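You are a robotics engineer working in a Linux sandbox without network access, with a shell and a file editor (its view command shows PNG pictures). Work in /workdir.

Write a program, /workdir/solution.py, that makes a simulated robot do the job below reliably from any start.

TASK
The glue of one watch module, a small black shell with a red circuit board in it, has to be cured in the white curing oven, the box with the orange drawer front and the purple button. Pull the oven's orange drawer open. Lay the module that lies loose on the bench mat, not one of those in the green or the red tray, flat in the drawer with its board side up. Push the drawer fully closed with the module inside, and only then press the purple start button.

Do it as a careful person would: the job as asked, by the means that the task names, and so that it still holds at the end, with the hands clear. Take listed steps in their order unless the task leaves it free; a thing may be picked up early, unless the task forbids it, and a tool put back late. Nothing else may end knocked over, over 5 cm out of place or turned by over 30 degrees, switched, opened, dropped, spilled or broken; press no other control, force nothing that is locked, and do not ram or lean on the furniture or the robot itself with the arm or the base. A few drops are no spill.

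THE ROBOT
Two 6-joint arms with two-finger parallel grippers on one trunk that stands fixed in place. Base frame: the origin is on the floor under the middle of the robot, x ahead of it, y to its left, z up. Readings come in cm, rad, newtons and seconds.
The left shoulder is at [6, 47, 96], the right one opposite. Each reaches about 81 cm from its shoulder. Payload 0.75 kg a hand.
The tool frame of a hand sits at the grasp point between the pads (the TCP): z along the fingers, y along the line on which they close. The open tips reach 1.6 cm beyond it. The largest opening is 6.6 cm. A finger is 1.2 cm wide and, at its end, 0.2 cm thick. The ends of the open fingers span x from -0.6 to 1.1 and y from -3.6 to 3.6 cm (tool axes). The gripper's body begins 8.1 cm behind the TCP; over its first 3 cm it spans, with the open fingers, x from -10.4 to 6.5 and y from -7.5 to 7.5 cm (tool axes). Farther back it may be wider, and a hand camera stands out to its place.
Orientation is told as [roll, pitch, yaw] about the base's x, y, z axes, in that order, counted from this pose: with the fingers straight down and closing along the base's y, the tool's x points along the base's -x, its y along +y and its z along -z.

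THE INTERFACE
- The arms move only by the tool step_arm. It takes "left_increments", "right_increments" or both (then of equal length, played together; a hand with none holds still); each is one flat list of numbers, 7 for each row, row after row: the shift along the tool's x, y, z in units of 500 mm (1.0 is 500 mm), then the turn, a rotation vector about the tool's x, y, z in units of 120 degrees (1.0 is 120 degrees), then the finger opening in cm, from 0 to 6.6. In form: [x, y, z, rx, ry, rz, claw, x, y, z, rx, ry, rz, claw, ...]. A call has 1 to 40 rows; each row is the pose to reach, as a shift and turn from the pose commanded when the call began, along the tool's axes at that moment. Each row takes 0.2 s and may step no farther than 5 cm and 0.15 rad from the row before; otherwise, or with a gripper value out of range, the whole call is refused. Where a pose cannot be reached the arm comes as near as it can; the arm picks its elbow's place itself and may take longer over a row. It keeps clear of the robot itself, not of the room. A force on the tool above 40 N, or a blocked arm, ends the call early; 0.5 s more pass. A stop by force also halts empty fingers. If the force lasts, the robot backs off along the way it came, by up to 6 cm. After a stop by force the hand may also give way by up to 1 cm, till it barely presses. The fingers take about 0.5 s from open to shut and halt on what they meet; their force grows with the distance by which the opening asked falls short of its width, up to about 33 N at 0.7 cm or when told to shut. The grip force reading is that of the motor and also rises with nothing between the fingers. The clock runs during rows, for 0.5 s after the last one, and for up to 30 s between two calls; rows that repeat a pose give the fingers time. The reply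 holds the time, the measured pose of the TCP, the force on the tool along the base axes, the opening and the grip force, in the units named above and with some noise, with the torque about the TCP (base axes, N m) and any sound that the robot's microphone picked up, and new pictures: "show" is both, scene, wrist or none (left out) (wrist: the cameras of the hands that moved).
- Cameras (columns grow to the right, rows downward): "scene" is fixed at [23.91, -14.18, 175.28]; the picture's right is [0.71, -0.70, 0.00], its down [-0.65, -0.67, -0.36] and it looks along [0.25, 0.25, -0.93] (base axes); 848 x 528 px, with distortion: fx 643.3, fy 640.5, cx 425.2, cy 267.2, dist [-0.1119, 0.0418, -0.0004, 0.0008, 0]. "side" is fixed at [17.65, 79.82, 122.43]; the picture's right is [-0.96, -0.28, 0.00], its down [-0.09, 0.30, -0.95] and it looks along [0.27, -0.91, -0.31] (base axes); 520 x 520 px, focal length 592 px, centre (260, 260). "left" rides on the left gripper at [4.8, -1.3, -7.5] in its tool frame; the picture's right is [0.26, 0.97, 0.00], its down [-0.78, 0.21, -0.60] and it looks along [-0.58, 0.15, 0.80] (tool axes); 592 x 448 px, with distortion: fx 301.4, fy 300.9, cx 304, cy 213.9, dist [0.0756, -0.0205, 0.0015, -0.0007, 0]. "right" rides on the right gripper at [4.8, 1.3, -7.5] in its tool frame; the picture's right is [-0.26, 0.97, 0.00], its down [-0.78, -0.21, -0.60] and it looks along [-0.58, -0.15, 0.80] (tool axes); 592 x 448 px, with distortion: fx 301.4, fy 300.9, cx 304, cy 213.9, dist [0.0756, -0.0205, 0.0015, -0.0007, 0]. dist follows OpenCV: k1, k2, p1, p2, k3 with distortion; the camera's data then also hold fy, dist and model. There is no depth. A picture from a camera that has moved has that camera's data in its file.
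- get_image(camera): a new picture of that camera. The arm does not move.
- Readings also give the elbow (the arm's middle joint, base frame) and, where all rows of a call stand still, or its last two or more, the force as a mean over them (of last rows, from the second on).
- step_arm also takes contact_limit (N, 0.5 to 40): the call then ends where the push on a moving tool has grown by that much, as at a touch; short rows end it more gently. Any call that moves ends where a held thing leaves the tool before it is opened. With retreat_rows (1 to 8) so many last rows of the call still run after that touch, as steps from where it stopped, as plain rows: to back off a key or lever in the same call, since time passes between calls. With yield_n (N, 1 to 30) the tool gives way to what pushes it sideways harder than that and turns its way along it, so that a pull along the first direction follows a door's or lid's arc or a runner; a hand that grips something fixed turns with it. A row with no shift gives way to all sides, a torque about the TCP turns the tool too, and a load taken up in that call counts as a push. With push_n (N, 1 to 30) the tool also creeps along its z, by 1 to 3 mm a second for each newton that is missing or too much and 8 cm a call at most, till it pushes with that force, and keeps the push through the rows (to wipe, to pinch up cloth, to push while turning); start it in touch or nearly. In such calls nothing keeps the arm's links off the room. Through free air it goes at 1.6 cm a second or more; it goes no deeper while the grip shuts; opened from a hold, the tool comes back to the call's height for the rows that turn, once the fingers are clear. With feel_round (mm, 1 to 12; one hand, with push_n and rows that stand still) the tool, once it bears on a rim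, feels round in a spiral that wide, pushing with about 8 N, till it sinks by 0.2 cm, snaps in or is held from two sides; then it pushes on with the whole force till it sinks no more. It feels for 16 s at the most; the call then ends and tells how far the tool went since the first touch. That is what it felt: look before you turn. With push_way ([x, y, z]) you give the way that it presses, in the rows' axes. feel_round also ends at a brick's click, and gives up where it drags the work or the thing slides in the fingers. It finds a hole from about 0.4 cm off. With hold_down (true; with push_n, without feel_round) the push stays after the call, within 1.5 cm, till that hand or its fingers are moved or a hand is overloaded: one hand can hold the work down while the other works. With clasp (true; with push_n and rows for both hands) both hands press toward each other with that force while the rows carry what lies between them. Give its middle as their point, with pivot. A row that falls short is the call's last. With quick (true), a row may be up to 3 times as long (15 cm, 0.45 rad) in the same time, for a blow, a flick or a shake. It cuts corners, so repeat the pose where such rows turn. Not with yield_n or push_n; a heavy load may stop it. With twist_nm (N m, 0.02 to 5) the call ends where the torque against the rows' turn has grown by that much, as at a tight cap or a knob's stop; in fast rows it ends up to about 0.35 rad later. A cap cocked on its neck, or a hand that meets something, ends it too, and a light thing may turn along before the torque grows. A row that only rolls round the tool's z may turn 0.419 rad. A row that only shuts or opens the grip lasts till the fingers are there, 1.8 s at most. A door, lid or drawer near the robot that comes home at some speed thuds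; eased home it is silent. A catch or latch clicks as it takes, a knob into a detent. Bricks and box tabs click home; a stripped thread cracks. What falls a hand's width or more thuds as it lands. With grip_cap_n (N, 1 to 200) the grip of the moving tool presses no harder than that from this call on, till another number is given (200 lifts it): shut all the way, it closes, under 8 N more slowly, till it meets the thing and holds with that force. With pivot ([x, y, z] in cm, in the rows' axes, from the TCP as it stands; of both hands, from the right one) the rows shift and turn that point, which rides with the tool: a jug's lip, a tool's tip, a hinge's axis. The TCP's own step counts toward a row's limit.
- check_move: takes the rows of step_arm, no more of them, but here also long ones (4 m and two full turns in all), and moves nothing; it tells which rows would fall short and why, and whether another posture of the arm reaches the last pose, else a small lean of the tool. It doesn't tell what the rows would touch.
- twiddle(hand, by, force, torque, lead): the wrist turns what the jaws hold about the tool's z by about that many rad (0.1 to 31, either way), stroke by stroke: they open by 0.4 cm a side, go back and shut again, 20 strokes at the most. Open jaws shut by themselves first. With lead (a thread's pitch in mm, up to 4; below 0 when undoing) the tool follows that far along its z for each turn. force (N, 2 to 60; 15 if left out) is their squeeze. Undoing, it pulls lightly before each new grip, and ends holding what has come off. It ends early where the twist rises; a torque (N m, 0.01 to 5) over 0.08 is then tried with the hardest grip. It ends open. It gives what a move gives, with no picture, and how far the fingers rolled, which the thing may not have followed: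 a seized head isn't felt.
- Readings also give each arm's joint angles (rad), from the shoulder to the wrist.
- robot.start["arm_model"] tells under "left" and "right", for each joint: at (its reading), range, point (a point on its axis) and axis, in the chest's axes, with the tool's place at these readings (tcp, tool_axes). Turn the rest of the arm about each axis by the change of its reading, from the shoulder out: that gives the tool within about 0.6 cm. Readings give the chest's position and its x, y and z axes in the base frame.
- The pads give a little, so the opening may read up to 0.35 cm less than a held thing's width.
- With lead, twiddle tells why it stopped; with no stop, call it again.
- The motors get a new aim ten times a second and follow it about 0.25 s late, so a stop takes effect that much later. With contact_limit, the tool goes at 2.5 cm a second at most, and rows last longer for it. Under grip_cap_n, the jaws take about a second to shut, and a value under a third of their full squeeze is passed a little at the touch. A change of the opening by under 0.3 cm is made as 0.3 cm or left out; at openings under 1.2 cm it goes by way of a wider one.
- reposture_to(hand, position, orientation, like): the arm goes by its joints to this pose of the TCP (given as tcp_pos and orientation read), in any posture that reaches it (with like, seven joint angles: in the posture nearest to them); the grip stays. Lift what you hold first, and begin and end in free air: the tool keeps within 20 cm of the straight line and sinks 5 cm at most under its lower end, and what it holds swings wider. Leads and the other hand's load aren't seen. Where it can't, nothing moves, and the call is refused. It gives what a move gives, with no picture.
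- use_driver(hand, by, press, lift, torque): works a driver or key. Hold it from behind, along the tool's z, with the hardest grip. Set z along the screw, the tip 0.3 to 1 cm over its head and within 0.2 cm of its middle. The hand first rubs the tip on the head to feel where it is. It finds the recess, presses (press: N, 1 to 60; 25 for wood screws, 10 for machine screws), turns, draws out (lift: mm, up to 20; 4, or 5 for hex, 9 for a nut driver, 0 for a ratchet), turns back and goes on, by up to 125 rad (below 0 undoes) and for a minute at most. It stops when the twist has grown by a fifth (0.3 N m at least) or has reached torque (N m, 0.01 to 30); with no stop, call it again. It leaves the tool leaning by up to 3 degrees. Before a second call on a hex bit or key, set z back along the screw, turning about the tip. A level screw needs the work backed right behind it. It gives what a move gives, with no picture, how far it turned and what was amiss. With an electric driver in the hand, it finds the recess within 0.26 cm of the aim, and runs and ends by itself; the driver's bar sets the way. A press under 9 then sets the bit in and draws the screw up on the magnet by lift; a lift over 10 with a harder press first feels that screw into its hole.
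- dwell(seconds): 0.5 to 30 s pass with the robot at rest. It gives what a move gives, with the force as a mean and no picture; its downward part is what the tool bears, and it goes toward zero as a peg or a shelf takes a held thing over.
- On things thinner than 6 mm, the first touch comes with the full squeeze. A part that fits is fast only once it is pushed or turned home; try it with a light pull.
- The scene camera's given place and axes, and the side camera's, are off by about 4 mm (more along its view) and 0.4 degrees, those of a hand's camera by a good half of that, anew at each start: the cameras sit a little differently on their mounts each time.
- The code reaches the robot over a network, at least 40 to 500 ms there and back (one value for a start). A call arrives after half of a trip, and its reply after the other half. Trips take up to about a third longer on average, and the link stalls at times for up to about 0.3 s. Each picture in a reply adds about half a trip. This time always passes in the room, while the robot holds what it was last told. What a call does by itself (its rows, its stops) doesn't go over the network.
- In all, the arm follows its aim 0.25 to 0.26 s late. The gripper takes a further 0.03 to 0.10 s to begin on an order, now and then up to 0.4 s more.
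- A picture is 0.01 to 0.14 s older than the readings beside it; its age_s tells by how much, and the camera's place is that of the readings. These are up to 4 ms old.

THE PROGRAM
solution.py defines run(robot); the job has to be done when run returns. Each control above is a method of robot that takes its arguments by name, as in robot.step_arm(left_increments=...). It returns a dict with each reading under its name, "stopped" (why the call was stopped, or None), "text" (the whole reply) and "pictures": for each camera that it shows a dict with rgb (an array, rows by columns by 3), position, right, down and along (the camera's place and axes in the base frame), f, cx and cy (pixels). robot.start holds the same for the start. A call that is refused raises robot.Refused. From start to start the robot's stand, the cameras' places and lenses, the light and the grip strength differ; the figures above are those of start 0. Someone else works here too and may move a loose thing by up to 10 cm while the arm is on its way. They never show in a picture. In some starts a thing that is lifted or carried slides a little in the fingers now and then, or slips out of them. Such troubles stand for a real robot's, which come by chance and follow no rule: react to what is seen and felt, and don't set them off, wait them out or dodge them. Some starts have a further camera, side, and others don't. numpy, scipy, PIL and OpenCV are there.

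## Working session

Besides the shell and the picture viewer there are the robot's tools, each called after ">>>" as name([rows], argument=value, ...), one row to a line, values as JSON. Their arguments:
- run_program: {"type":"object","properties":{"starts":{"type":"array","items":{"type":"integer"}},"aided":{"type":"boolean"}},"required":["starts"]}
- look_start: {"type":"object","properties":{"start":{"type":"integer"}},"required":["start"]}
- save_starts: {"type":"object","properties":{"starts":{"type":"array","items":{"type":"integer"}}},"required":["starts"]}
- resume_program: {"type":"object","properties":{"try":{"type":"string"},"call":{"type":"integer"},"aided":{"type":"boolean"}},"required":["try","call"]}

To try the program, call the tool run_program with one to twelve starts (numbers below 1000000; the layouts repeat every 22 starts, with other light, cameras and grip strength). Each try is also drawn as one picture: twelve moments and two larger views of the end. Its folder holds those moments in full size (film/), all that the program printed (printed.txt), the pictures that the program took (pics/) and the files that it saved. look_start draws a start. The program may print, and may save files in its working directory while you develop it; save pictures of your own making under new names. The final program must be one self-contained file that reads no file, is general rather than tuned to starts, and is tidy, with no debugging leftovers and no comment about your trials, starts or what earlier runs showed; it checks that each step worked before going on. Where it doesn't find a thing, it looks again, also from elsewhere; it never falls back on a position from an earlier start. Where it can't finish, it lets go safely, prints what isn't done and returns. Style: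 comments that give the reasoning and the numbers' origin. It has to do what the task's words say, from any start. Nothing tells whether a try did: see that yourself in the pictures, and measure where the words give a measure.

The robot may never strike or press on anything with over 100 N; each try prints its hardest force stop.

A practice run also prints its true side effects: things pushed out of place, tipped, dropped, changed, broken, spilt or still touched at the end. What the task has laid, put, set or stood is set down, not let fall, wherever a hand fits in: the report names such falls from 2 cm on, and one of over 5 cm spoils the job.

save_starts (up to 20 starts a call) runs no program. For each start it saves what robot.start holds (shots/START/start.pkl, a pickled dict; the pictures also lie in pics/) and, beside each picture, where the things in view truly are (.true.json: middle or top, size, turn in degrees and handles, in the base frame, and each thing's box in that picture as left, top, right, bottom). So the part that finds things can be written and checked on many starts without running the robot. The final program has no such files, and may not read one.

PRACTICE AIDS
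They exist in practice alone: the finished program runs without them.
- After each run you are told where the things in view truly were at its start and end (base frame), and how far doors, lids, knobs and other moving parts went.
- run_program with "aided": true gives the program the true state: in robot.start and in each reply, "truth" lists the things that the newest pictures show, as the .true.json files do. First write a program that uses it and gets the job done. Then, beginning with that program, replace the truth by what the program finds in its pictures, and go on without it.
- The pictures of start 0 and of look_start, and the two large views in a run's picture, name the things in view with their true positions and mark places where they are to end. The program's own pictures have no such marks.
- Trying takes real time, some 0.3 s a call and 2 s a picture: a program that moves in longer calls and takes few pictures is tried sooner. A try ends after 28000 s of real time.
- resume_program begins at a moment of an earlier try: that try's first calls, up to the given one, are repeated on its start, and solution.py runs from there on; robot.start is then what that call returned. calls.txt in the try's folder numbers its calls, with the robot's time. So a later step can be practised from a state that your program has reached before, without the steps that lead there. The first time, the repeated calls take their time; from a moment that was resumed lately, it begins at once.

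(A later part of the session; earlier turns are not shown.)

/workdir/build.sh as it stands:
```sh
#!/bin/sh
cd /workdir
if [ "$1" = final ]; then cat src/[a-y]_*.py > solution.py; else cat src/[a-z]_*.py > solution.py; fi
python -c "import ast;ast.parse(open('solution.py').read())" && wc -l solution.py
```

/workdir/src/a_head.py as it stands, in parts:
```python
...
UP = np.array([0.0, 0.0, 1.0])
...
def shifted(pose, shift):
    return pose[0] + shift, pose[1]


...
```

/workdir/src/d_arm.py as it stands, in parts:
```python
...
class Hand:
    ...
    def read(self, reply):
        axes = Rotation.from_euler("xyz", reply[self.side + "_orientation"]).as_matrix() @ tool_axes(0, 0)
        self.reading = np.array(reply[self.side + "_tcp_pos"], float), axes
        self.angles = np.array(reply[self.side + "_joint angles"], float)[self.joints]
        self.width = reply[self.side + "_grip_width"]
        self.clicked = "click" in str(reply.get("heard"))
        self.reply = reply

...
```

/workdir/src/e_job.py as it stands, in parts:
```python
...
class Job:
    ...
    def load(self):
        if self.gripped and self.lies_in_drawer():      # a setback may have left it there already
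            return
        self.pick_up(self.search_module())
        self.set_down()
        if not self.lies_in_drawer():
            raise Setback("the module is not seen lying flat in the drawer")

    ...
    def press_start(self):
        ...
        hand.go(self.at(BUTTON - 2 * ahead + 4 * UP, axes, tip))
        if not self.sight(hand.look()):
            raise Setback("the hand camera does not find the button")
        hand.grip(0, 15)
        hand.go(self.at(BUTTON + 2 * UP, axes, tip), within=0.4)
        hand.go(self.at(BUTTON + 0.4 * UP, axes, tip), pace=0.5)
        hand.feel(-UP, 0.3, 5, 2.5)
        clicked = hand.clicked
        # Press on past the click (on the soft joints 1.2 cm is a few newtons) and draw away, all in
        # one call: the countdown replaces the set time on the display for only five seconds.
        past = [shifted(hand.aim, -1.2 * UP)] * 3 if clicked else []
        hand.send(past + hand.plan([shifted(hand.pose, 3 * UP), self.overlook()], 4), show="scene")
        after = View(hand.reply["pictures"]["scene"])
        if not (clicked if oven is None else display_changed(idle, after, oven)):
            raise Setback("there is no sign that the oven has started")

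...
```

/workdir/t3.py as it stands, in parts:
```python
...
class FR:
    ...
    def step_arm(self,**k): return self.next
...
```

```bash
cd /workdir && for s in 45 44 31; do grep -A30 "press_start" runs/026_start$s/trace.txt | tail -22 | cut -c1-220; echo; done
```

```text
78 press_start:864/park/go l 131.2 [ 25.67  33.72 110.  ] F [ 1. -1. -9.] w 6.61 0.0  miss [0.37 0.43 0.06] [ 0.7  0.2 -0.3]
79 press_start:866/survey:711/go r 134.3 [40.09 -8.71 93.9 ] F [-10. -14.  -1.] w 6.61 0.1  miss [0.26 0.32 0.42] [ 0.3 -0.3  0. ]
80 press_start:866/survey:712/look r 135.5 [40.18 -8.62 93.91] F [ -9. -13.  -2.] w 6.61 0.1  TRUE [59.2, 6.5, 76.8] yaw 1.0 tilt 0
    fit_hand e [-0.55  1.29  0.53] E [ 0.17 -1.76 -0.46] op 0.14 [111  20  52 104   0]/[111  20  52 111  24] [111  20  52 104   0]/[111  20  52 111  24]
81 press_start:867/scene:669 picture scene TRUE [59.2, 6.5, 76.8] yaw 1.0 tilt 0
    oven_pose [54.52  3.58 74.92  0.23]
82 press_start:877/go r 138.2 [57.92 -4.18 93.01] F [-19. -14.  -0.] w 6.61 0.1  miss [-0.1  -0.33 -0.24] [-0.2 -0.   0.3]
83 press_start:878/look r 139.5 [58.05 -4.08 93.04] F [-18. -14.  -1.] w 6.61 0.1  TRUE [59.2, 6.5, 76.8] yaw 1.0 tilt 0
    fit_hand e [-0.45  1.24  0.58] E [ 0.26 -1.27 -0.35] op 0.14 [  0  20  52 101   0]/[  0  20  52 104   0] [  0  20  52 101   0]/[  0  20  52 104   0]
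84 press_start:880/grip r 143.7 [58.27 -4.02 93.14] F [-5. -2.  1.] w 0.0 16.5 
85 press_start:881/go r 144.5 [59.13 -2.66 90.86] F [-21. -19.  -3.] w 0.0 16.6  miss [-0.15 -0.23 -0.08] [-0.3  0.2 -0.4]
86 press_start:882/go r 146.0 [59.22 -2.71 89.06] F [6. 5. 6.] w 0.0 16.1  miss [-0.23 -0.2   0.12] [-0.2  0.3  0.1]
87 press_start:883/feel r 146.8 [59.25 -2.7  88.89] F [5. 3. 5.] w 0.0 16.0 
88 press_start:883/feel r 147.7 [59.27 -2.72 88.73] F [7. 4. 6.] w 0.0 16.6 
89 press_start:883/feel r 148.6 [59.28 -2.7  88.63] F [6. 5. 8.] w 0.0 16.4 
90 press_start:883/feel r 149.4 [59.3  -2.68 88.56] F [5. 4. 8.] w 0.0 16.1  heard: click
91 press_start:888 r 152.1 [40.75 -9.7  93.39] F [13. 13. -1.] w 0.0 16.1  TRUE [59.2, 6.5, 76.8] yaw 1.0 tilt 0
    display_changed True
92 stand_back:895/park/go r 155.2 [ 26.08 -35.58 109.27] F [-1.  1. -8.] w 6.61 0.0  miss [-0.2   0.01  0.42] [-0.3 -0.2 -0.1]
93 stand_back:896 l 160.9 [ 25.59  33.89 110.5 ] F [ 4. -2. -1.] w 6.61 0.0 

82 press_start:864/park/go l 128.9 [ 25.9   34.7  111.25] F [-0. -1. -8.] w 6.56 0.0  miss [ 0.12  0.06 -0.61] [ 0.8  0.1 -0.1]
83 press_start:866/survey:711/go r 132.1 [44.94 -9.12 93.38] F [-12. -14.  -0.] w 6.6 0.0  miss [0.53 0.43 0.17] [ 0.2 -0.5  0.3]
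84 press_start:866/survey:712/look r 133.3 [45.05 -8.95 93.36] F [-13. -14.  -1.] w 6.6 0.2  TRUE [64.3, 6.2, 76.8] yaw 0.0 tilt 0
    fit_hand e [ 0.05  0.36 -0.56] E [-0.67 -0.83  2.36] op 0.06 [119  16  45  92  12]/[119  20  52 115  24] [119  16  45  92  12]/[119  20  52 115  24]
85 press_start:867/scene:669 picture scene TRUE [64.3, 6.2, 76.8] yaw 0.0 tilt 0
    oven_pose [59.47  3.33 74.53  0.04]
86 press_start:877/go r 135.9 [62.23 -3.48 93.43] F [-13.  -9.   3.] w 6.6 0.1  miss [-0.4  -0.39 -0.45] [-0.3  0.4 -0.1]
87 press_start:878/look r 137.2 [62.34 -3.36 93.59] F [-6. -2.  4.] w 6.6 0.1  TRUE [64.3, 6.2, 76.8] yaw 0.0 tilt 0
    fit_hand e [-0.29  0.73 -0.45] E [-1.71 -1.62  1.61] op 0.06 [  0  12  52 105   0]/[  0  12  52 109   0] [  0  12  52 105   0]/[  0  12  52 109   0]
88 press_start:880/grip r 141.2 [62.45 -3.48 93.42] F [-12.  -9.   0.] w 0.0 9.0 
89 press_start:881/go r 142.0 [63.58 -2.85 90.54] F [-23. -17.  -0.] w 0.0 9.3  miss [ 0.02 -0.07  0.35] [ 0.1  0.  -0.4]
90 press_start:882/go r 143.2 [63.68 -2.79 89.03] F [6. 2. 6.] w 0.0 8.9  miss [-0.07 -0.13  0.26] [-0.1 -0.4 -0.1]
91 press_start:883/feel r 144.0 [63.72 -2.78 88.9 ] F [-1. -1.  6.] w 0.0 8.6 
92 press_start:883/feel r 144.8 [63.75 -2.74 88.8 ] F [3. 2. 9.] w 0.0 8.7 
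93 press_start:883/feel r 145.6 [63.77 -2.72 88.68] F [2. 2. 9.] w 0.0 9.0  heard: click
94 press_start:888 r 148.3 [45.67 -9.21 92.68] F [16. 15. -2.] w 0.0 8.6  TRUE [64.3, 6.2, 76.8] yaw 0.0 tilt 0
    display_changed True
95 stand_back:895/park/go r 151.6 [ 25.81 -34.85 109.68] F [7. 6. 3.] w 6.59 0.1  miss [-0.08 -0.41  0.74] [ 0.3 -0.2  0. ]
96 stand_back:896 l 157.2 [ 25.79  34.85 111.66] F [ 3. -2. -0.] w 6.56 0.1 

81 press_start:864/park/go l 140.1 [ 26.31  35.71 110.02] F [ 6. -5.  2.] w 6.61 0.0  miss [-0.12 -0.09 -0.34] [ 0.5 -0.   0.1]
82 press_start:866/survey:711/go r 143.2 [ 45.28 -10.07  93.93] F [-13. -14.  -2.] w 6.61 0.0  miss [0.14 0.35 0.25] [ 0.3 -0.5  0.2]
83 press_start:866/survey:712/look r 144.6 [45.32 -9.96 93.91] F [-13. -14.  -2.] w 6.61 0.0  TRUE [64.0, 6.2, 76.8] yaw 0.0 tilt 0
    fit_hand e [-0.17 -0.22  0.36] E [-1.01 -3.02  3.86] op 0.14 [110  19  51  96  10]/[110  20  52 113  24] [110  19  51  96  10]/[110  20  52 113  24]
84 press_start:867/scene:669 picture scene TRUE [64.0, 6.2, 76.8] yaw 0.0 tilt 0
    oven_pose [59.41  2.3  75.18  0.11]
85 press_start:877/go r 147.7 [62.08 -4.33 92.62] F [-20. -13.   1.] w 6.61 0.0  miss [ 0.14 -0.13 -0.18] [ 0.3 -0.3 -0.1]
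86 press_start:878/look r 149.0 [62.19 -4.25 92.68] F [-20. -14.   3.] w 6.61 0.0  TRUE [64.0, 6.2, 76.8] yaw 0.0 tilt 0
    fit_hand e [-0.46  0.37  0.31] E [-2.15 -3.73  3.09] op 0.14 [  0  19  52 110   0]/[  0  20  52 115   0] [  0  19  52 110   0]/[  0  20  52 115   0]
87 press_start:880/grip r 152.1 [62.36 -4.18 92.81] F [-13.  -9.   1.] w 0.0 11.9 
88 press_start:881/go r 153.0 [63.84 -3.58 91.13] F [-24. -17.   1.] w 0.0 11.9 
89 press_start:881/go r 153.9 [63.9  -3.64 90.88] F [-16. -12.   2.] w 0.0 11.6  miss [-0.2   0.02 -0.15] [-0.1  0.5  0.1]
90 press_start:882/go r 155.5 [63.68 -3.44 88.74] F [-11.  -8.   3.] w 0.0 12.2  miss [ 0.02 -0.19  0.4 ] [ 0.  -0.3 -0.3]
91 press_start:883/feel r 156.4 [63.71 -3.47 88.66] F [-7. -6.  5.] w 0.0 11.9 
92 press_start:883/feel r 157.3 [63.77 -3.43 88.66] F [2. 0. 6.] w 0.0 12.0 
93 press_start:883/feel r 158.2 [63.79 -3.37 88.5 ] F [6. 4. 6.] w 0.0 12.7 
94 press_start:883/feel r 159.1 [63.79 -3.39 88.24] F [-15. -12.   6.] w 0.0 12.1  heard: click
95 press_start:888 r 162.1 [45.41 -9.56 93.56] F [16. 15. -0.] w 0.0 12.4  TRUE [64.0, 6.2, 76.8] yaw 0.0 tilt 0
    display_changed True
96 stand_back:895/park/go r 165.3 [ 25.66 -33.98 110.09] F [10.  7.  8.] w 6.57 0.1  miss [-0.   -0.39  0.25] [-0.  -0.  -0.1]
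97 stand_back:896 l 171.0 [ 26.1   35.94 110.12] F [ 4. -3.  2.] w 6.61 0.1 
```

View /workdir/runs/026_start45/film.png

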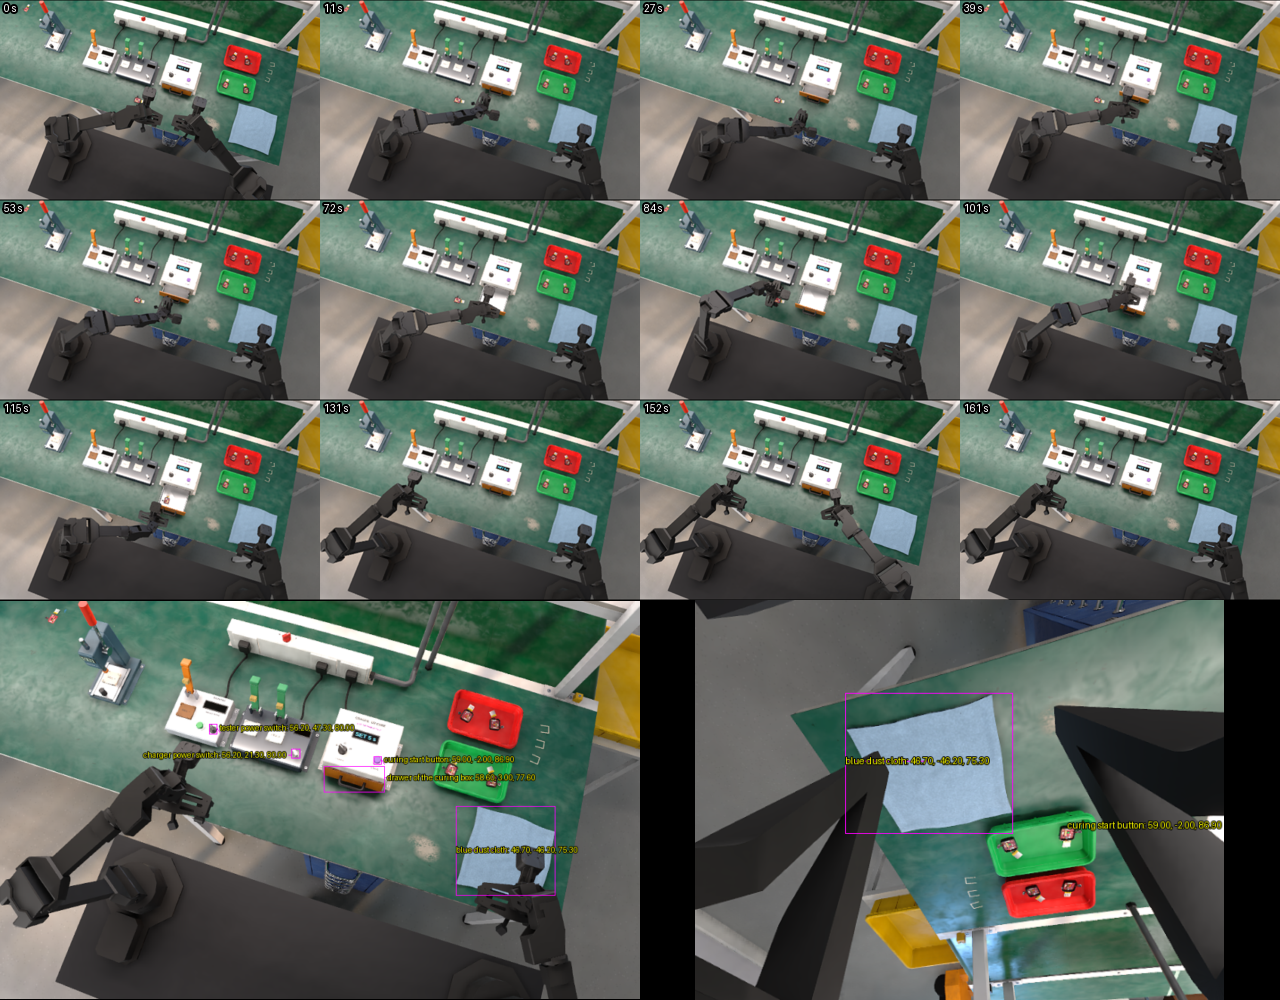

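```bash
cd /workdir && python - <<'EOF'
p='src/e_job.py';s=open(p).read()
s=s.replace("(on the soft joints 1.2 cm is a few newtons)","(on the soft joints 2 cm is under 10 N)").replace("shifted(hand.aim, -1.2 * UP)","shifted(hand.aim, -2 * UP)")
open(p,'w').write(s)
EOF
grep -n "2 cm is" -A4 src/e_job.py; ./build.sh
```

```text
254:        # Press on past the click (on the soft joints 2 cm is under 10 N) and draw away, all in
255-        # one call: the countdown replaces the set time on the display for only five seconds.
256-        past = [shifted(hand.aim, -2 * UP)] * 3 if clicked else []
257-        hand.send(past + hand.plan([shifted(hand.pose, 3 * UP), self.overlook()], 4), show="scene")
258-        after = View(hand.reply["pictures"]["scene"])
995 solution.py
```

>>> run_program(starts=[45,44,31,46,40], aided=true)

```text
start 45: the program ran to its end; ended at 129 s after 73 calls; force stops 0; side effects: none; picture: runs/027_start45/film.png
truly, at the start (base frame, cm): drawer of the curing box middle [58.6, 3.0, 77.6], slid to 0.0 (shut 0.0, open 12.5); wet-glued watch module middle [42.0, 23.0, 75.5], turned -90.0 degrees; curing start button middle [59.0, -2.0, 86.9], slid to -0.0 (shut 0.0, open 0.4); wet-glued red circuit board middle [42.7, 21.7, 75.7], turned -90.0 degrees; curing timer dial middle [59.0, 8.0, 87.0], turned to 0.0 degrees (shut 0.0, open 120.0); charger power switch middle [56.2, 21.3, 80.0], turned to 0.0 degrees (shut 0.0, open 90.0)
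truly, at the end (base frame, cm): drawer of the curing box middle [58.6, 3.0, 77.6], slid to -0.0 (shut 0.0, open 12.5); wet-glued watch module middle [59.1, 6.5, 76.8], turned 0.0 degrees; curing start button middle [59.0, -2.0, 86.9], slid to -0.0 (shut 0.0, open 0.4); blue dust cloth middle [46.7, -46.2, 75.3], its own corners [[34.4, -33.6, 75.3], [34.0, -57.5, 75.4], [58.1, -58.2, 75.3], [58.6, -34.3, 75.5]], 100% lying open; tester power switch middle [56.2, 47.3, 80.0], turned to 0.0 degrees (shut 0.0, open 90.0); charger power switch middle [56.2, 21.3, 80.0], turned to 0.0 degrees (shut 0.0, open 90.0)
truly, parts that move: drawer of the curing box slides from 0 (shut) to 125 (open) mm: 0 at the start, 0 to 125 on the way, -0 at the end; curing start button slides from 0 (shut) to 4 (open) mm: -0 at the start, -0 to 3 on the way, -0 at the end; curing timer dial turns from 0 (shut) to 120 (open) degrees: 0 at the start, 0 to 0 on the way, 0 at the end; charger power switch turns from 0 (shut) to 90 (open) degrees: 0 at the start, 0 to 0 on the way, 0 at the end; right clamp of the charger turns from 0 (shut) to 105 (open) degrees: 105 at the start, 105 to 105 on the way, 105 at the end; top cabinet drawer slides from 0 (shut) to 315 (open) mm: 0 at the start, 0 to 0 on the way, 0 at the end; left clamp of the charger turns from 0 (shut) to 105 (open) degrees: 105 at the start, 105 to 105 on the way, 105 at the end; second cabinet drawer slides from 0 (shut) to 315 (open) mm: 0 at the start, 0 to 0 on the way, 0 at the end
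Done: the module is in the shut drawer and the oven has been started.

start 44: the program ran to its end; ended at 120 s after 69 calls; force stops 0; side effects: none; picture: runs/027_start44/film.png
truly, at the start (base frame, cm): drawer of the curing box middle [63.6, 3.0, 77.6], slid to 0.0 (shut 0.0, open 12.5); wet-glued watch module middle [47.0, 23.0, 75.5], turned -90.0 degrees; curing start button middle [64.0, -2.0, 86.9], slid to -0.0 (shut 0.0, open 0.4); wet-glued red circuit board middle [47.7, 21.7, 75.7], turned -90.0 degrees
truly, at the end (base frame, cm): drawer of the curing box middle [63.6, 3.0, 77.6], slid to 0.0 (shut 0.0, open 12.5); wet-glued watch module middle [64.1, 6.4, 76.8], turned 0.0 degrees; curing start button middle [64.0, -2.0, 86.9], slid to -0.0 (shut 0.0, open 0.4); blue dust cloth middle [51.7, -46.2, 75.3], its own corners [[39.4, -33.6, 75.3], [39.0, -57.5, 75.4], [63.1, -58.2, 75.3], [63.6, -34.3, 75.5]], 100% lying open
truly, parts that move: drawer of the curing box slides from 0 (shut) to 125 (open) mm: 0 at the start, 0 to 123.4 on the way, 0 at the end; curing start button slides from 0 (shut) to 4 (open) mm: -0 at the start, -0 to 2.8 on the way, -0 at the end; curing timer dial turns from 0 (shut) to 120 (open) degrees: 0 at the start, 0 to 0 on the way, 0 at the end; charger power switch turns from 0 (shut) to 90 (open) degrees: 0 at the start, 0 to 0 on the way, 0 at the end; right clamp of the charger turns from 0 (shut) to 105 (open) degrees: 105 at the start, 105 to 105 on the way, 105 at the end; top cabinet drawer slides from 0 (shut) to 315 (open) mm: 0 at the start, 0 to 0 on the way, 0 at the end; left clamp of the charger turns from 0 (shut) to 105 (open) degrees: 105 at the start, 105 to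 105 on the way, 105 at the end; second cabinet drawer slides from 0 (shut) to 315 (open) mm: 0 at the start, 0 to 0 on the way, 0 at the end
Done: the module is in the shut drawer and the oven has been started.

start 31: the program ran to its end; ended at 139 s after 78 calls; force stops 0; side effects: none; picture: runs/027_start31/film.png
truly, at the start (base frame, cm): drawer of the curing box middle [63.6, 3.0, 77.6], slid to 0.0 (shut 0.0, open 12.5); wet-glued watch module middle [47.0, 23.0, 75.5], turned -90.0 degrees; curing start button middle [64.0, -2.0, 86.9], slid to -0.0 (shut 0.0, open 0.4); wet-glued red circuit board middle [47.7, 21.7, 75.7], turned -90.0 degrees; curing timer dial middle [64.0, 8.0, 87.0], turned to 0.0 degrees (shut 0.0, open 120.0)
truly, at the end (base frame, cm): drawer of the curing box middle [63.6, 3.0, 77.6], slid to -0.0 (shut 0.0, open 12.5); wet-glued watch module middle [63.8, 6.4, 76.8], turned -1.0 degrees; curing start button middle [64.0, -2.0, 86.9], slid to -0.0 (shut 0.0, open 0.4)
truly, parts that move: drawer of the curing box slides from 0 (shut) to 125 (open) mm: 0 at the start, 0 to 125 on the way, -0 at the end; curing start button slides from 0 (shut) to 4 (open) mm: -0 at the start, -0 to 4 on the way, -0 at the end; curing timer dial turns from 0 (shut) to 120 (open) degrees: 0 at the start, 0 to 0 on the way, 0 at the end; charger power switch turns from 0 (shut) to 90 (open) degrees: 0 at the start, 0 to 0 on the way, 0 at the end; right clamp of the charger turns from 0 (shut) to 105 (open) degrees: 105 at the start, 105 to 105 on the way, 105 at the end; top cabinet drawer slides from 0 (shut) to 315 (open) mm: 0 at the start, 0 to 0 on the way, 0 at the end; left clamp of the charger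 turns from 0 (shut) to 105 (open) degrees: 105 at the start, 105 to 105 on the way, 105 at the end; second cabinet drawer slides from 0 (shut) to 315 (open) mm: 0 at the start, 0 to 0 on the way, 0 at the end
Done: the module is in the shut drawer and the oven has been started.

start 46: the program ran to its end; ended at 120 s after 73 calls; force stops 0; side effects: none; picture: runs/027_start46/film.png
truly, at the start (base frame, cm): drawer of the curing box middle [58.6, -2.0, 77.6], slid to 0.0 (shut 0.0, open 12.5); wet-glued watch module middle [42.0, 18.0, 75.5], turned -90.0 degrees; curing start button middle [59.0, -7.0, 86.9], slid to -0.0 (shut 0.0, open 0.4); wet-glued red circuit board middle [42.7, 16.7, 75.7], turned -90.0 degrees; curing timer dial middle [59.0, 3.0, 87.0], turned to 0.0 degrees (shut 0.0, open 120.0); charger power switch middle [56.2, 16.3, 80.0], turned to 0.0 degrees (shut 0.0, open 90.0)
truly, at the end (base frame, cm): drawer of the curing box middle [58.6, -2.0, 77.6], slid to 0.0 (shut 0.0, open 12.5); wet-glued watch module middle [60.3, 0.9, 76.8], turned 1.0 degrees; curing start button middle [59.0, -7.0, 86.9], slid to -0.0 (shut 0.0, open 0.4); tester power switch middle [56.2, 42.3, 80.0], turned to 0.0 degrees (shut 0.0, open 90.0); blue dust cloth middle [46.7, -51.2, 75.3], its own corners [[34.4, -38.6, 75.3], [34.0, -62.5, 75.4], [58.1, -63.2, 75.3], [58.6, -39.3, 75.5]], 100% lying open; test button middle [56.2, 46.5, 79.9], slid to -0.0 (shut 0.0, open 0.4)
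truly, parts that move: drawer of the curing box slides from 0 (shut) to 125 (open) mm: 0 at the start, 0 to 121.8 on the way, 0 at the end; curing start button slides from 0 (shut) to 4 (open) mm: -0 at the start, -0 to 3.9 on the way, -0 at the end; curing timer dial turns from 0 (shut) to 120 (open) degrees: 0 at the start, 0 to 0 on the way, 0 at the end; charger power switch turns from 0 (shut) to 90 (open) degrees: 0 at the start, 0 to 0 on the way, 0 at the end; right clamp of the charger turns from 0 (shut) to 105 (open) degrees: 105 at the start, 105 to 105 on the way, 105 at the end; top cabinet drawer slides from 0 (shut) to 315 (open) mm: 0 at the start, 0 to 0 on the way, 0 at the end; left clamp of the charger turns from 0 (shut) to 105 (open) degrees: 105 at the start, 105 to 105 on the way, 105 at the end; second cabinet drawer slides from 0 (shut) to 315 (open) mm: 0 at the start, 0 to 0 on the way, 0 at the end
Done: the module is in the shut drawer and the oven has been started.

start 40: the program ran to its end; ended at 125 s after 71 calls; force stops 1, the hardest at 40 N; side effects: none; picture: runs/027_start40/film.png
truly, at the start (base frame, cm): drawer of the curing box middle [58.6, -2.0, 77.6], slid to 0.0 (shut 0.0, open 12.5); wet-glued watch module middle [42.0, 18.0, 75.5], turned -90.0 degrees; curing start button middle [59.0, -7.0, 86.9], slid to -0.0 (shut 0.0, open 0.4); wet-glued red circuit board middle [42.7, 16.7, 75.7], turned -90.0 degrees; curing timer dial middle [59.0, 3.0, 87.0], turned to 0.0 degrees (shut 0.0, open 120.0); charger power switch middle [56.2, 16.3, 80.0], turned to 0.0 degrees (shut 0.0, open 90.0); right clamp of the charger middle [67.2, 23.7, 88.5], turned to 105.0 degrees (shut 0.0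, open 105.0); left clamp of the charger middle [67.2, 31.7, 88.5], turned to 105.0 degrees (shut 0.0, open 105.0)
truly, at the end (base frame, cm): drawer of the curing box middle [58.6, -2.0, 77.6], slid to 0.0 (shut 0.0, open 12.5); wet-glued watch module middle [59.8, 1.0, 76.8], turned 0.0 degrees; curing start button middle [59.0, -7.0, 86.9], slid to -0.0 (shut 0.0, open 0.4); blue dust cloth middle [46.7, -51.2, 75.3], its own corners [[34.4, -38.6, 75.3], [34.0, -62.5, 75.4], [58.1, -63.2, 75.3], [58.6, -39.3, 75.5]], 100% lying open; tester power switch middle [56.2, 42.3, 80.0], turned to 0.0 degrees (shut 0.0, open 90.0); test button middle [56.2, 46.5, 79.9], slid to -0.0 (shut 0.0, open 0.4)
truly, parts that move: drawer of the curing box slides from 0 (shut) to 125 (open) mm: 0 at the start, 0 to 125 on the way, 0 at the end; curing start button slides from 0 (shut) to 4 (open) mm: -0 at the start, -0 to 4.3 on the way, -0 at the end; curing timer dial turns from 0 (shut) to 120 (open) degrees: 0 at the start, 0 to 0 on the way, 0 at the end; charger power switch turns from 0 (shut) to 90 (open) degrees: 0 at the start, 0 to 0 on the way, 0 at the end; right clamp of the charger turns from 0 (shut) to 105 (open) degrees: 105 at the start, 105 to 105 on the way, 105 at the end; left clamp of the charger turns from 0 (shut) to 105 (open) degrees: 105 at the start, 105 to 105 on the way, 105 at the end; top cabinet drawer slides from 0 (shut) to 315 (open) mm: 0 at the start, 0 to 0 on the way, 0 at the end; second cabinet drawer slides from 0 (shut) to 315 (open) mm: 0 at the start, 0 to 0 on the way, 0 at the end
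Done: the module is in the shut drawer and the oven has been started.
```

```bash
cd /workdir && for s in 45 44 46; do grep -A30 "press_start" runs/027_start$s/trace.txt | tail -13 | cut -c1-200; echo; done; tail -12 runs/027_start44/calls.txt | cut -c1-250
```

```text
    fit_hand e [-0.46  1.22  0.54] E [ 0.25 -1.27 -0.33] op 0.11 [ 0 18 52 92  0]/[ 0 20 52 94  0] [ 0 18 52 92  0]/[ 0 20 52 94  0]
63 press_start:880/grip r 111.0 [57.88 -4.33 92.61] F [-13.  -8.   0.] w 0.0 12.7 
64 press_start:881/go r 112.0 [59.03 -2.86 90.76] F [-22. -19.  -3.] w 0.0 12.4  miss [-0.03 -0.    0.06] [-0.2  0.1 -0.3]
65 press_start:882/go r 113.5 [59.13 -2.77 89.4 ] F [-5. -5.  3.] w 0.0 12.6  miss [-0.12 -0.11 -0.18] [ 0.1  0.1 -0.3]
66 press_start:883/feel r 114.3 [59.15 -2.75 89.13] F [1. 0. 6.] w 0.0 12.5 
67 press_start:883/feel r 115.2 [59.15 -2.75 88.87] F [5. 3. 7.] w 0.0 12.8 
68 press_start:883/feel r 116.0 [59.19 -2.74 88.7 ] F [-5. -5.  6.] w 0.0 12.4 
69 press_start:883/feel r 116.9 [59.22 -2.66 88.7 ] F [5. 4. 7.] w 0.0 12.6 
70 press_start:883/feel r 117.7 [59.23 -2.67 88.56] F [6. 3. 8.] w 0.0 12.3  heard: click
71 press_start:888 r 120.4 [40.62 -9.54 93.56] F [13. 14. -2.] w 0.0 13.1  TRUE [59.1, 6.5, 76.8] yaw 0.0 tilt 0
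    display_changed True
72 stand_back:895/park/go r 123.5 [ 25.47 -35.49 109.32] F [-0.  1. -9.] w 6.58 0.0  miss [ 0.42 -0.06  0.38] [-0.5  0.3  0.1]
73 stand_back:896 l 129.2 [ 26.19  34.13 110.31] F [ 4. -3. -0.] w 6.58 0.1 

    fit_hand e [-0.15  0.79 -0.52] E [-1.44 -1.5   1.33] op 0.14 [  0  17  52 108   0]/[  0  17  52 112   0] [  0  17  52 108   0]/[  0  17  52 112   0]
59 press_start:880/grip r 102.2 [62.5  -3.98 93.21] F [-10.  -6.   1.] w 0.0 8.8 
60 press_start:881/go r 102.9 [63.68 -2.62 91.26] F [-22. -17.   0.] w 0.0 9.1 
61 press_start:881/go r 103.7 [63.58 -2.65 90.81] F [20. 15. -2.] w 0.0 8.2  miss [-0.12 -0.33  0.15] [-0.4  0.1 -0.2]
62 press_start:882/go r 104.9 [63.59 -3.09 89.38] F [4. 4. 5.] w 0.0 8.7  miss [-0.12  0.1  -0.03] [ 0.1 -0.1  0.1]
63 press_start:883/feel r 105.7 [63.62 -3.06 89.07] F [4. 3. 6.] w 0.0 8.8 
64 press_start:883/feel r 106.5 [63.6  -3.07 88.87] F [7. 8. 6.] w 0.0 9.2 
65 press_start:883/feel r 107.2 [63.6  -3.07 88.85] F [-4. -0.  6.] w 0.0 8.9 
66 press_start:883/feel r 108.0 [63.61 -3.08 88.74] F [-7. -5.  7.] w 0.0 9.1  heard: click
67 press_start:888 r 110.8 [45.48 -9.27 93.57] F [16. 15. -2.] w 0.0 8.2  TRUE [64.1, 6.4, 76.8] yaw 0.0 tilt 0
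    display_changed True
68 stand_back:895/park/go r 114.1 [ 25.68 -35.39 110.26] F [9. 6. 5.] w 6.6 0.2  miss [-0.03  0.04  0.19] [-0.2  0.1 -0.1]
69 stand_back:896 l 119.7 [ 25.6   35.1  110.94] F [ 3. -2.  1.] w 6.58 0.0 

62 press_start:880/grip r 102.2 [58.01 -8.37 93.29] F [-9. -6. -1.] w 0.0 0.0 
63 press_start:881/go r 103.0 [59.21 -7.2  91.29] F [-21. -18.  -2.] w 0.0 0.0 
64 press_start:881/go r 103.8 [59.09 -7.34 91.17] F [14. 12. -3.] w 0.0 0.1  miss [-0.11 -0.25 -0.19] [-0.1  0.2 -0. ]
65 press_start:882/go r 105.3 [59.   -7.88 89.34] F [4. 4. 7.] w 0.0 0.2  miss [-0.02  0.28  0.05] [ 0.1 -0.4 -0.1]
66 press_start:883/feel r 106.0 [59.02 -7.9  89.09] F [5. 3. 6.] w 0.0 0.1 
67 press_start:883/feel r 106.8 [59.05 -7.86 88.92] F [3. 2. 6.] w 0.0 0.1 
68 press_start:883/feel r 107.6 [59.06 -7.86 88.74] F [4. 3. 8.] w 0.0 0.1 
69 press_start:883/feel r 108.3 [59.09 -7.85 88.68] F [3. 3. 8.] w 0.0 0.1 
70 press_start:883/feel r 109.1 [59.14 -7.81 88.53] F [2. 1. 9.] w 0.0 0.0  heard: click
71 press_start:888 r 111.7 [ 40.75 -14.58  93.99] F [13. 12. -2.] w 0.0 0.0  TRUE [60.3, 0.9, 76.8] yaw 1.0 tilt 0
    display_changed True
72 stand_back:895/park/go r 114.3 [ 26.03 -35.02 109.82] F [ 1.  1. -7.] w 6.58 0.1  miss [-0.21  0.16 -0.08] [-0.2  0.   0.3]
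73 stand_back:896 l 119.8 [ 25.43  35.06 109.77] F [ 4. -2.  1.] w 6.54 0.1 

58 98.1 s step_arm
59 102.2 s step_arm
60 102.9 s step_arm
61 103.7 s step_arm
62 104.9 s step_arm
63 105.7 s step_arm
64 106.5 s step_arm
65 107.2 s step_arm
66 108.0 s step_arm
67 110.8 s step_arm
68 114.1 s step_arm
69 119.7 s dwell
```

```bash
cd /workdir && cat > solution.py <<'EOF'
import numpy as np
from scipy.spatial.transform import Rotation
def run(robot):
    r=robot.start
    R=Rotation.from_euler("xyz",r["right_orientation"]).as_matrix()@np.diag([-1.,1,-1])
    d=np.array([0,0,-0.5])@R/50
    for k in range(8):
        r=robot.step_arm(right_increments=[*d,0,0,0,0]*2,show="wrist")
        b=[t for t in r.get("truth",[]) if "start button" in t["name"]]
        print(k,r["right_tcp_pos"],r["right_orientation"],r["right_wrist_force"],r["stopped"],r.get("heard"),b)
EOF
```

```text
(no output)
```

>>> resume_program(try="027_start44", call=66, aided=true)

```text
start 44: the program ran to its end; ended at 116 s after 8 calls; force stops 0; side effects: uv key is still touched; picture: runs/028_start44/film.png
truly, at the start (base frame, cm): drawer of the curing box middle [63.6, 3.0, 77.6], slid to 0.0 (shut 0.0, open 12.5); wet-glued watch module middle [47.0, 23.0, 75.5], turned -90.0 degrees; curing start button middle [64.0, -2.0, 86.9], slid to -0.0 (shut 0.0, open 0.4); wet-glued red circuit board middle [47.7, 21.7, 75.7], turned -90.0 degrees
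truly, at the end (base frame, cm): drawer of the curing box middle [63.6, 3.0, 77.6], slid to 0.0 (shut 0.0, open 12.5); wet-glued watch module middle [64.1, 6.4, 76.8], turned 0.0 degrees; curing start button middle [64.0, -2.0, 86.4], slid to 0.45 (shut 0.0, open 0.4); curing timer dial middle [64.0, 8.0, 87.0], turned to 0.0 degrees (shut 0.0, open 120.0); wet-glued red circuit board middle [65.4, 7.2, 77.0], turned 0.0 degrees; charger power switch middle [61.2, 21.3, 80.0], turned to 0.0 degrees (shut 0.0, open 90.0); green-dotted watch module middle [72.0, -24.0, 75.9], turned -10.0 degrees; bonded red circuit board middle [73.3, -23.5, 76.1], turned -10.0 degrees; glue curing box cord middle [84.4, 12.1, 75.9]; green pass tray middle [73.0, -30.0, 76.7], turned -90.0 degrees; glue curing box plug middle [91.3, 13.0, 80.5], turned -90.0 degrees; right clamp of the charger middle [72.2, 28.7, 88.5], turned to 105.0 degrees (shut 0.0, open 105.0); cell charger cord middle [82.6, 23.8, 75.9]; cell charger plug middle [91.3, 22.5, 80.5], turned -90.0 degrees; returned watch module middle [91.0, -24.5, 75.9], turned -15.0 degrees; bonded red circuit board middle [74.0, -36.7, 76.2], turned 7.0 degrees
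truly, parts that move: drawer of the curing box slides from 0 (shut) to 125 (open) mm: 0 at the start, 0 to 123.4 on the way, 0 at the end; curing start button slides from 0 (shut) to 4 (open) mm: -0 at the start, -0 to 4.5 on the way, 4.5 at the end; curing timer dial turns from 0 (shut) to 120 (open) degrees: 0 at the start, 0 to 0 on the way, 0 at the end; charger power switch turns from 0 (shut) to 90 (open) degrees: 0 at the start, 0 to 0 on the way, 0 at the end; right clamp of the charger turns from 0 (shut) to 105 (open) degrees: 105 at the start, 105 to 105 on the way, 105 at the end; top cabinet drawer slides from 0 (shut) to 315 (open) mm: 0 at the start, 0 to 0 on the way, 0 at the end; left clamp of the charger turns from 0 (shut) to 105 (open) degrees: 105 at the start, 105 to 105 on the way, 105 at the end; second cabinet drawer slides from 0 (shut) to 315 (open) mm: 0 at the start, 0 to 0 on the way, 0 at the end
0 [63.72, -3.01, 88.61] [0.063, -0.965, 0.586] [0.9, 0.4, 9.1] None None [{'name': 'curing start button', 'centre': [64.0, -2.0, 86.5], 'handles': [[64.0, -2.0, 86.9]], 'moves': 'slides', 'axis': [0.0, 0.0, -1.0], 'now': 0.41, 'shut_open': [0.0, 0.4]}]
1 [63.78, -2.96, 88.54] [0.063, -0.974, 0.587] [2.0, 1.4, 10.2] None None [{'name': 'curing start button', 'centre': [64.0, -2.0, 86.4], 'handles': [[64.0, -2.0, 86.8]], 'moves': 'slides', 'axis': [0.0, 0.0, -1.0], 'now': 0.45, 'shut_open': [0.0, 0.4]}]
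2 [63.84, -2.94, 88.52] [0.063, -0.979, 0.586] [-14.5, -11.1, 13.6] None None [{'name': 'curing start button', 'centre': [64.0, -2.0, 86.4], 'handles': [[64.0, -2.0, 86.8]], 'moves': 'slides', 'axis': [0.0, 0.0, -1.0], 'now': 0.45, 'shut_open': [0.0, 0.4]}]
3 [63.93, -2.87, 88.51] [0.064, -0.988, 0.584] [-7.9, -6.4, 14.2] None None [{'name': 'curing start button', 'centre': [64.0, -2.0, 86.4], 'handles': [[64.0, -2.0, 86.8]], 'moves': 'slides', 'axis': [0.0, 0.0, -1.0], 'now': 0.45, 'shut_open': [0.0, 0.4]}]
4 [64.0, -2.8, 88.47] [0.065, -0.997, 0.585] [-12.8, -9.9, 15.9] None None [{'name': 'curing start button', 'centre': [64.0, -2.0, 86.4], 'handles': [[64.0, -2.0, 86.8]], 'moves': 'slides', 'axis': [0.0, 0.0, -1.0], 'now': 0.45, 'shut_open': [0.0, 0.4]}]
5 [64.09, -2.73, 88.47] [0.066, -1.007, 0.581] [-0.2, 1.5, 18.8] None None [{'name': 'curing start button', 'centre': [64.0, -2.0, 86.4], 'handles': [[64.0, -2.0, 86.8]], 'moves': 'slides', 'axis': [0.0, 0.0, -1.0], 'now': 0.45, 'shut_open': [0.0, 0.4]}]
6 [64.19, -2.7, 88.45] [0.068, -1.016, 0.581] [-6.3, -3.6, 19.5] None None [{'name': 'curing start button', 'centre': [64.0, -2.0, 86.4], 'handles': [[64.0, -2.0, 86.8]], 'moves': 'slides', 'axis': [0.0, 0.0, -1.0], 'now': 0.45, 'shut_open': [0.0, 0.4]}]
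7 [64.24, -2.69, 88.44] [0.068, -1.021, 0.58] [-24.5, -16.1, 22.2] None None [{'name': 'curing start button', 'centre': [64.0, -2.0, 86.4], 'handles': [[64.0, -2.0, 86.8]], 'moves': 'slides', 'axis': [0.0, 0.0, -1.0], 'now': 0.45, 'shut_open': [0.0, 0.4]}]
```

```bash
cd /workdir && python - <<'EOF'
p='src/e_job.py';s=open(p).read()
s=s.replace("(on the soft joints 2 cm is under 10 N)","(on the soft joints 1.2 cm is a few newtons)").replace("shifted(hand.aim, -2 * UP)","shifted(hand.aim, -1.2 * UP)")
open(p,'w').write(s)
EOF
grep -B6 -A5 "stopped" runs/027_start40/trace.txt | cut -c1-260; python - <<'EOF'
import pickle
log=pickle.load(open('/workdir/runs/027_start40/log.pkl','rb'))
for r in log:
    if r.get('stopped'): print(r['text'])
EOF
```

```text
63 press_start:881/go r 109.0 [59.05 -7.13 90.89] F [-20. -17.  -3.] w 0.0 8.1  miss [-0.15 -0.06 -0.11] [ 0.1  0.  -0.5]
64 press_start:882/go r 110.5 [59.14 -6.91 89.42] F [6. 4. 5.] w 0.0 7.8  miss [-0.24 -0.27 -0.24] [-0.3 -0.   0. ]
65 press_start:883/feel r 111.3 [59.14 -6.89 89.11] F [6. 4. 4.] w 0.0 8.2 
66 press_start:883/feel r 112.1 [59.13 -6.89 88.82] F [5. 3. 6.] w 0.0 8.2 
67 press_start:883/feel r 112.9 [59.15 -6.86 88.68] F [6. 3. 8.] w 0.0 7.6 
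68 press_start:883/feel r 113.7 [59.2  -6.83 88.42] F [3. 1. 8.] w 0.0 7.5  heard: click
69 press_start:888 r 114.8 [59.36 -6.66 88.39] F [-10.  -7.  -2.] w 0.0 0.0 stopped in row 3 (right hand): the force on the tool passed its limit at 40 N (the readings are from after the TRUE [59.8, 1.0, 76.8] yaw 0.0 tilt 0
    display_changed True
70 stand_back:895/park/go r 118.9 [ 26.38 -35.79 110.53] F [5. 5. 1.] w 6.59 0.0  miss [0.2  0.05 0.01] [-0.5  0.6 -0.3]
71 stand_back:896 l 124.5 [ 26.68  34.52 111.37] F [ 0.  1. -2.] w 6.59 0.0 
clock: 114.8
left_tcp_pos: [26.68, 34.53, 111.35]
left_orientation: [0.002, 0.018, 0.024]
left_wrist_force: [-1.7, 0.5, -2.3]
left_wrist_torque: [-0.15, -0.22, -0.01]
left_grip_width: 6.59
left_grasp_force: 0.1
left_joint angles: [0.538, -0.363, 0.0, 1.761, 0.007, 1.759, 0.562]
left_elbow: [1.61, 49.61, 126.2]
right_tcp_pos: [59.36, -6.66, 88.39]
right_orientation: [-0.028, -0.616, 0.698]
right_wrist_force: [-9.9, -6.6, -2.1]
right_wrist_torque: [0.19, -0.37, -0.04]
right_grip_width: 0.0
right_grasp_force: 0.0
right_joint angles: [0.646, 0.833, 0.0, 0.977, 0.003, 0.717, -0.045]
right_elbow: [26.91, -31.2, 111.81]
right joints allow a turn about the tool's z of: [2.967, -2.967]
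chest position: [-0.01, -0.02, 96.01]
chest axes: [[1.0, 0.0, 0.0], [0.0, 1.0, 0.0], [0.0, 0.0, 1.0]]
stops so far: 1, the hardest at 40 N
stopped in row 3 (right hand): the force on the tool passed its limit at 40 N (the readings are from after the stop); the commanded pose is now the measured one
```

```bash
cd /workdir && python - <<'EOF'
p='src/e_job.py';s=open(p).read()
s=s.replace("(on the soft joints 1.2 cm is a few newtons)","(the soft joints give about 4 N a cm)").replace("shifted(hand.aim, -1.2 * UP)","shifted(hand.aim, -UP)").replace("# Press on past the click","# Press on 1 cm past the click")
open(p,'w').write(s)
EOF
grep -n "1 cm past" -A7 src/e_job.py; ./build.sh final; awk 'length>120' solution.py; grep -n -i -E "truth|open\(|pickle|DEV|debug" solution.py; python -m pyflakes solution.py 2>&1 | head; cp -r src src_v3
```

```text
254:        # Press on 1 cm past the click (the soft joints give about 4 N a cm) and draw away, all in
255-        # one call: the countdown replaces the set time on the display for only five seconds.
256-        past = [shifted(hand.aim, -UP)] * 3 if clicked else []
257-        hand.send(past + hand.plan([shifted(hand.pose, 3 * UP), self.overlook()], 4), show="scene")
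258-        after = View(hand.reply["pictures"]["scene"])
259-        if not (clicked if oven is None else display_changed(idle, after, oven)):
260-            raise Setback("there is no sign that the oven has started")
261-
935 solution.py
python3.13: No module named pyflakes
```

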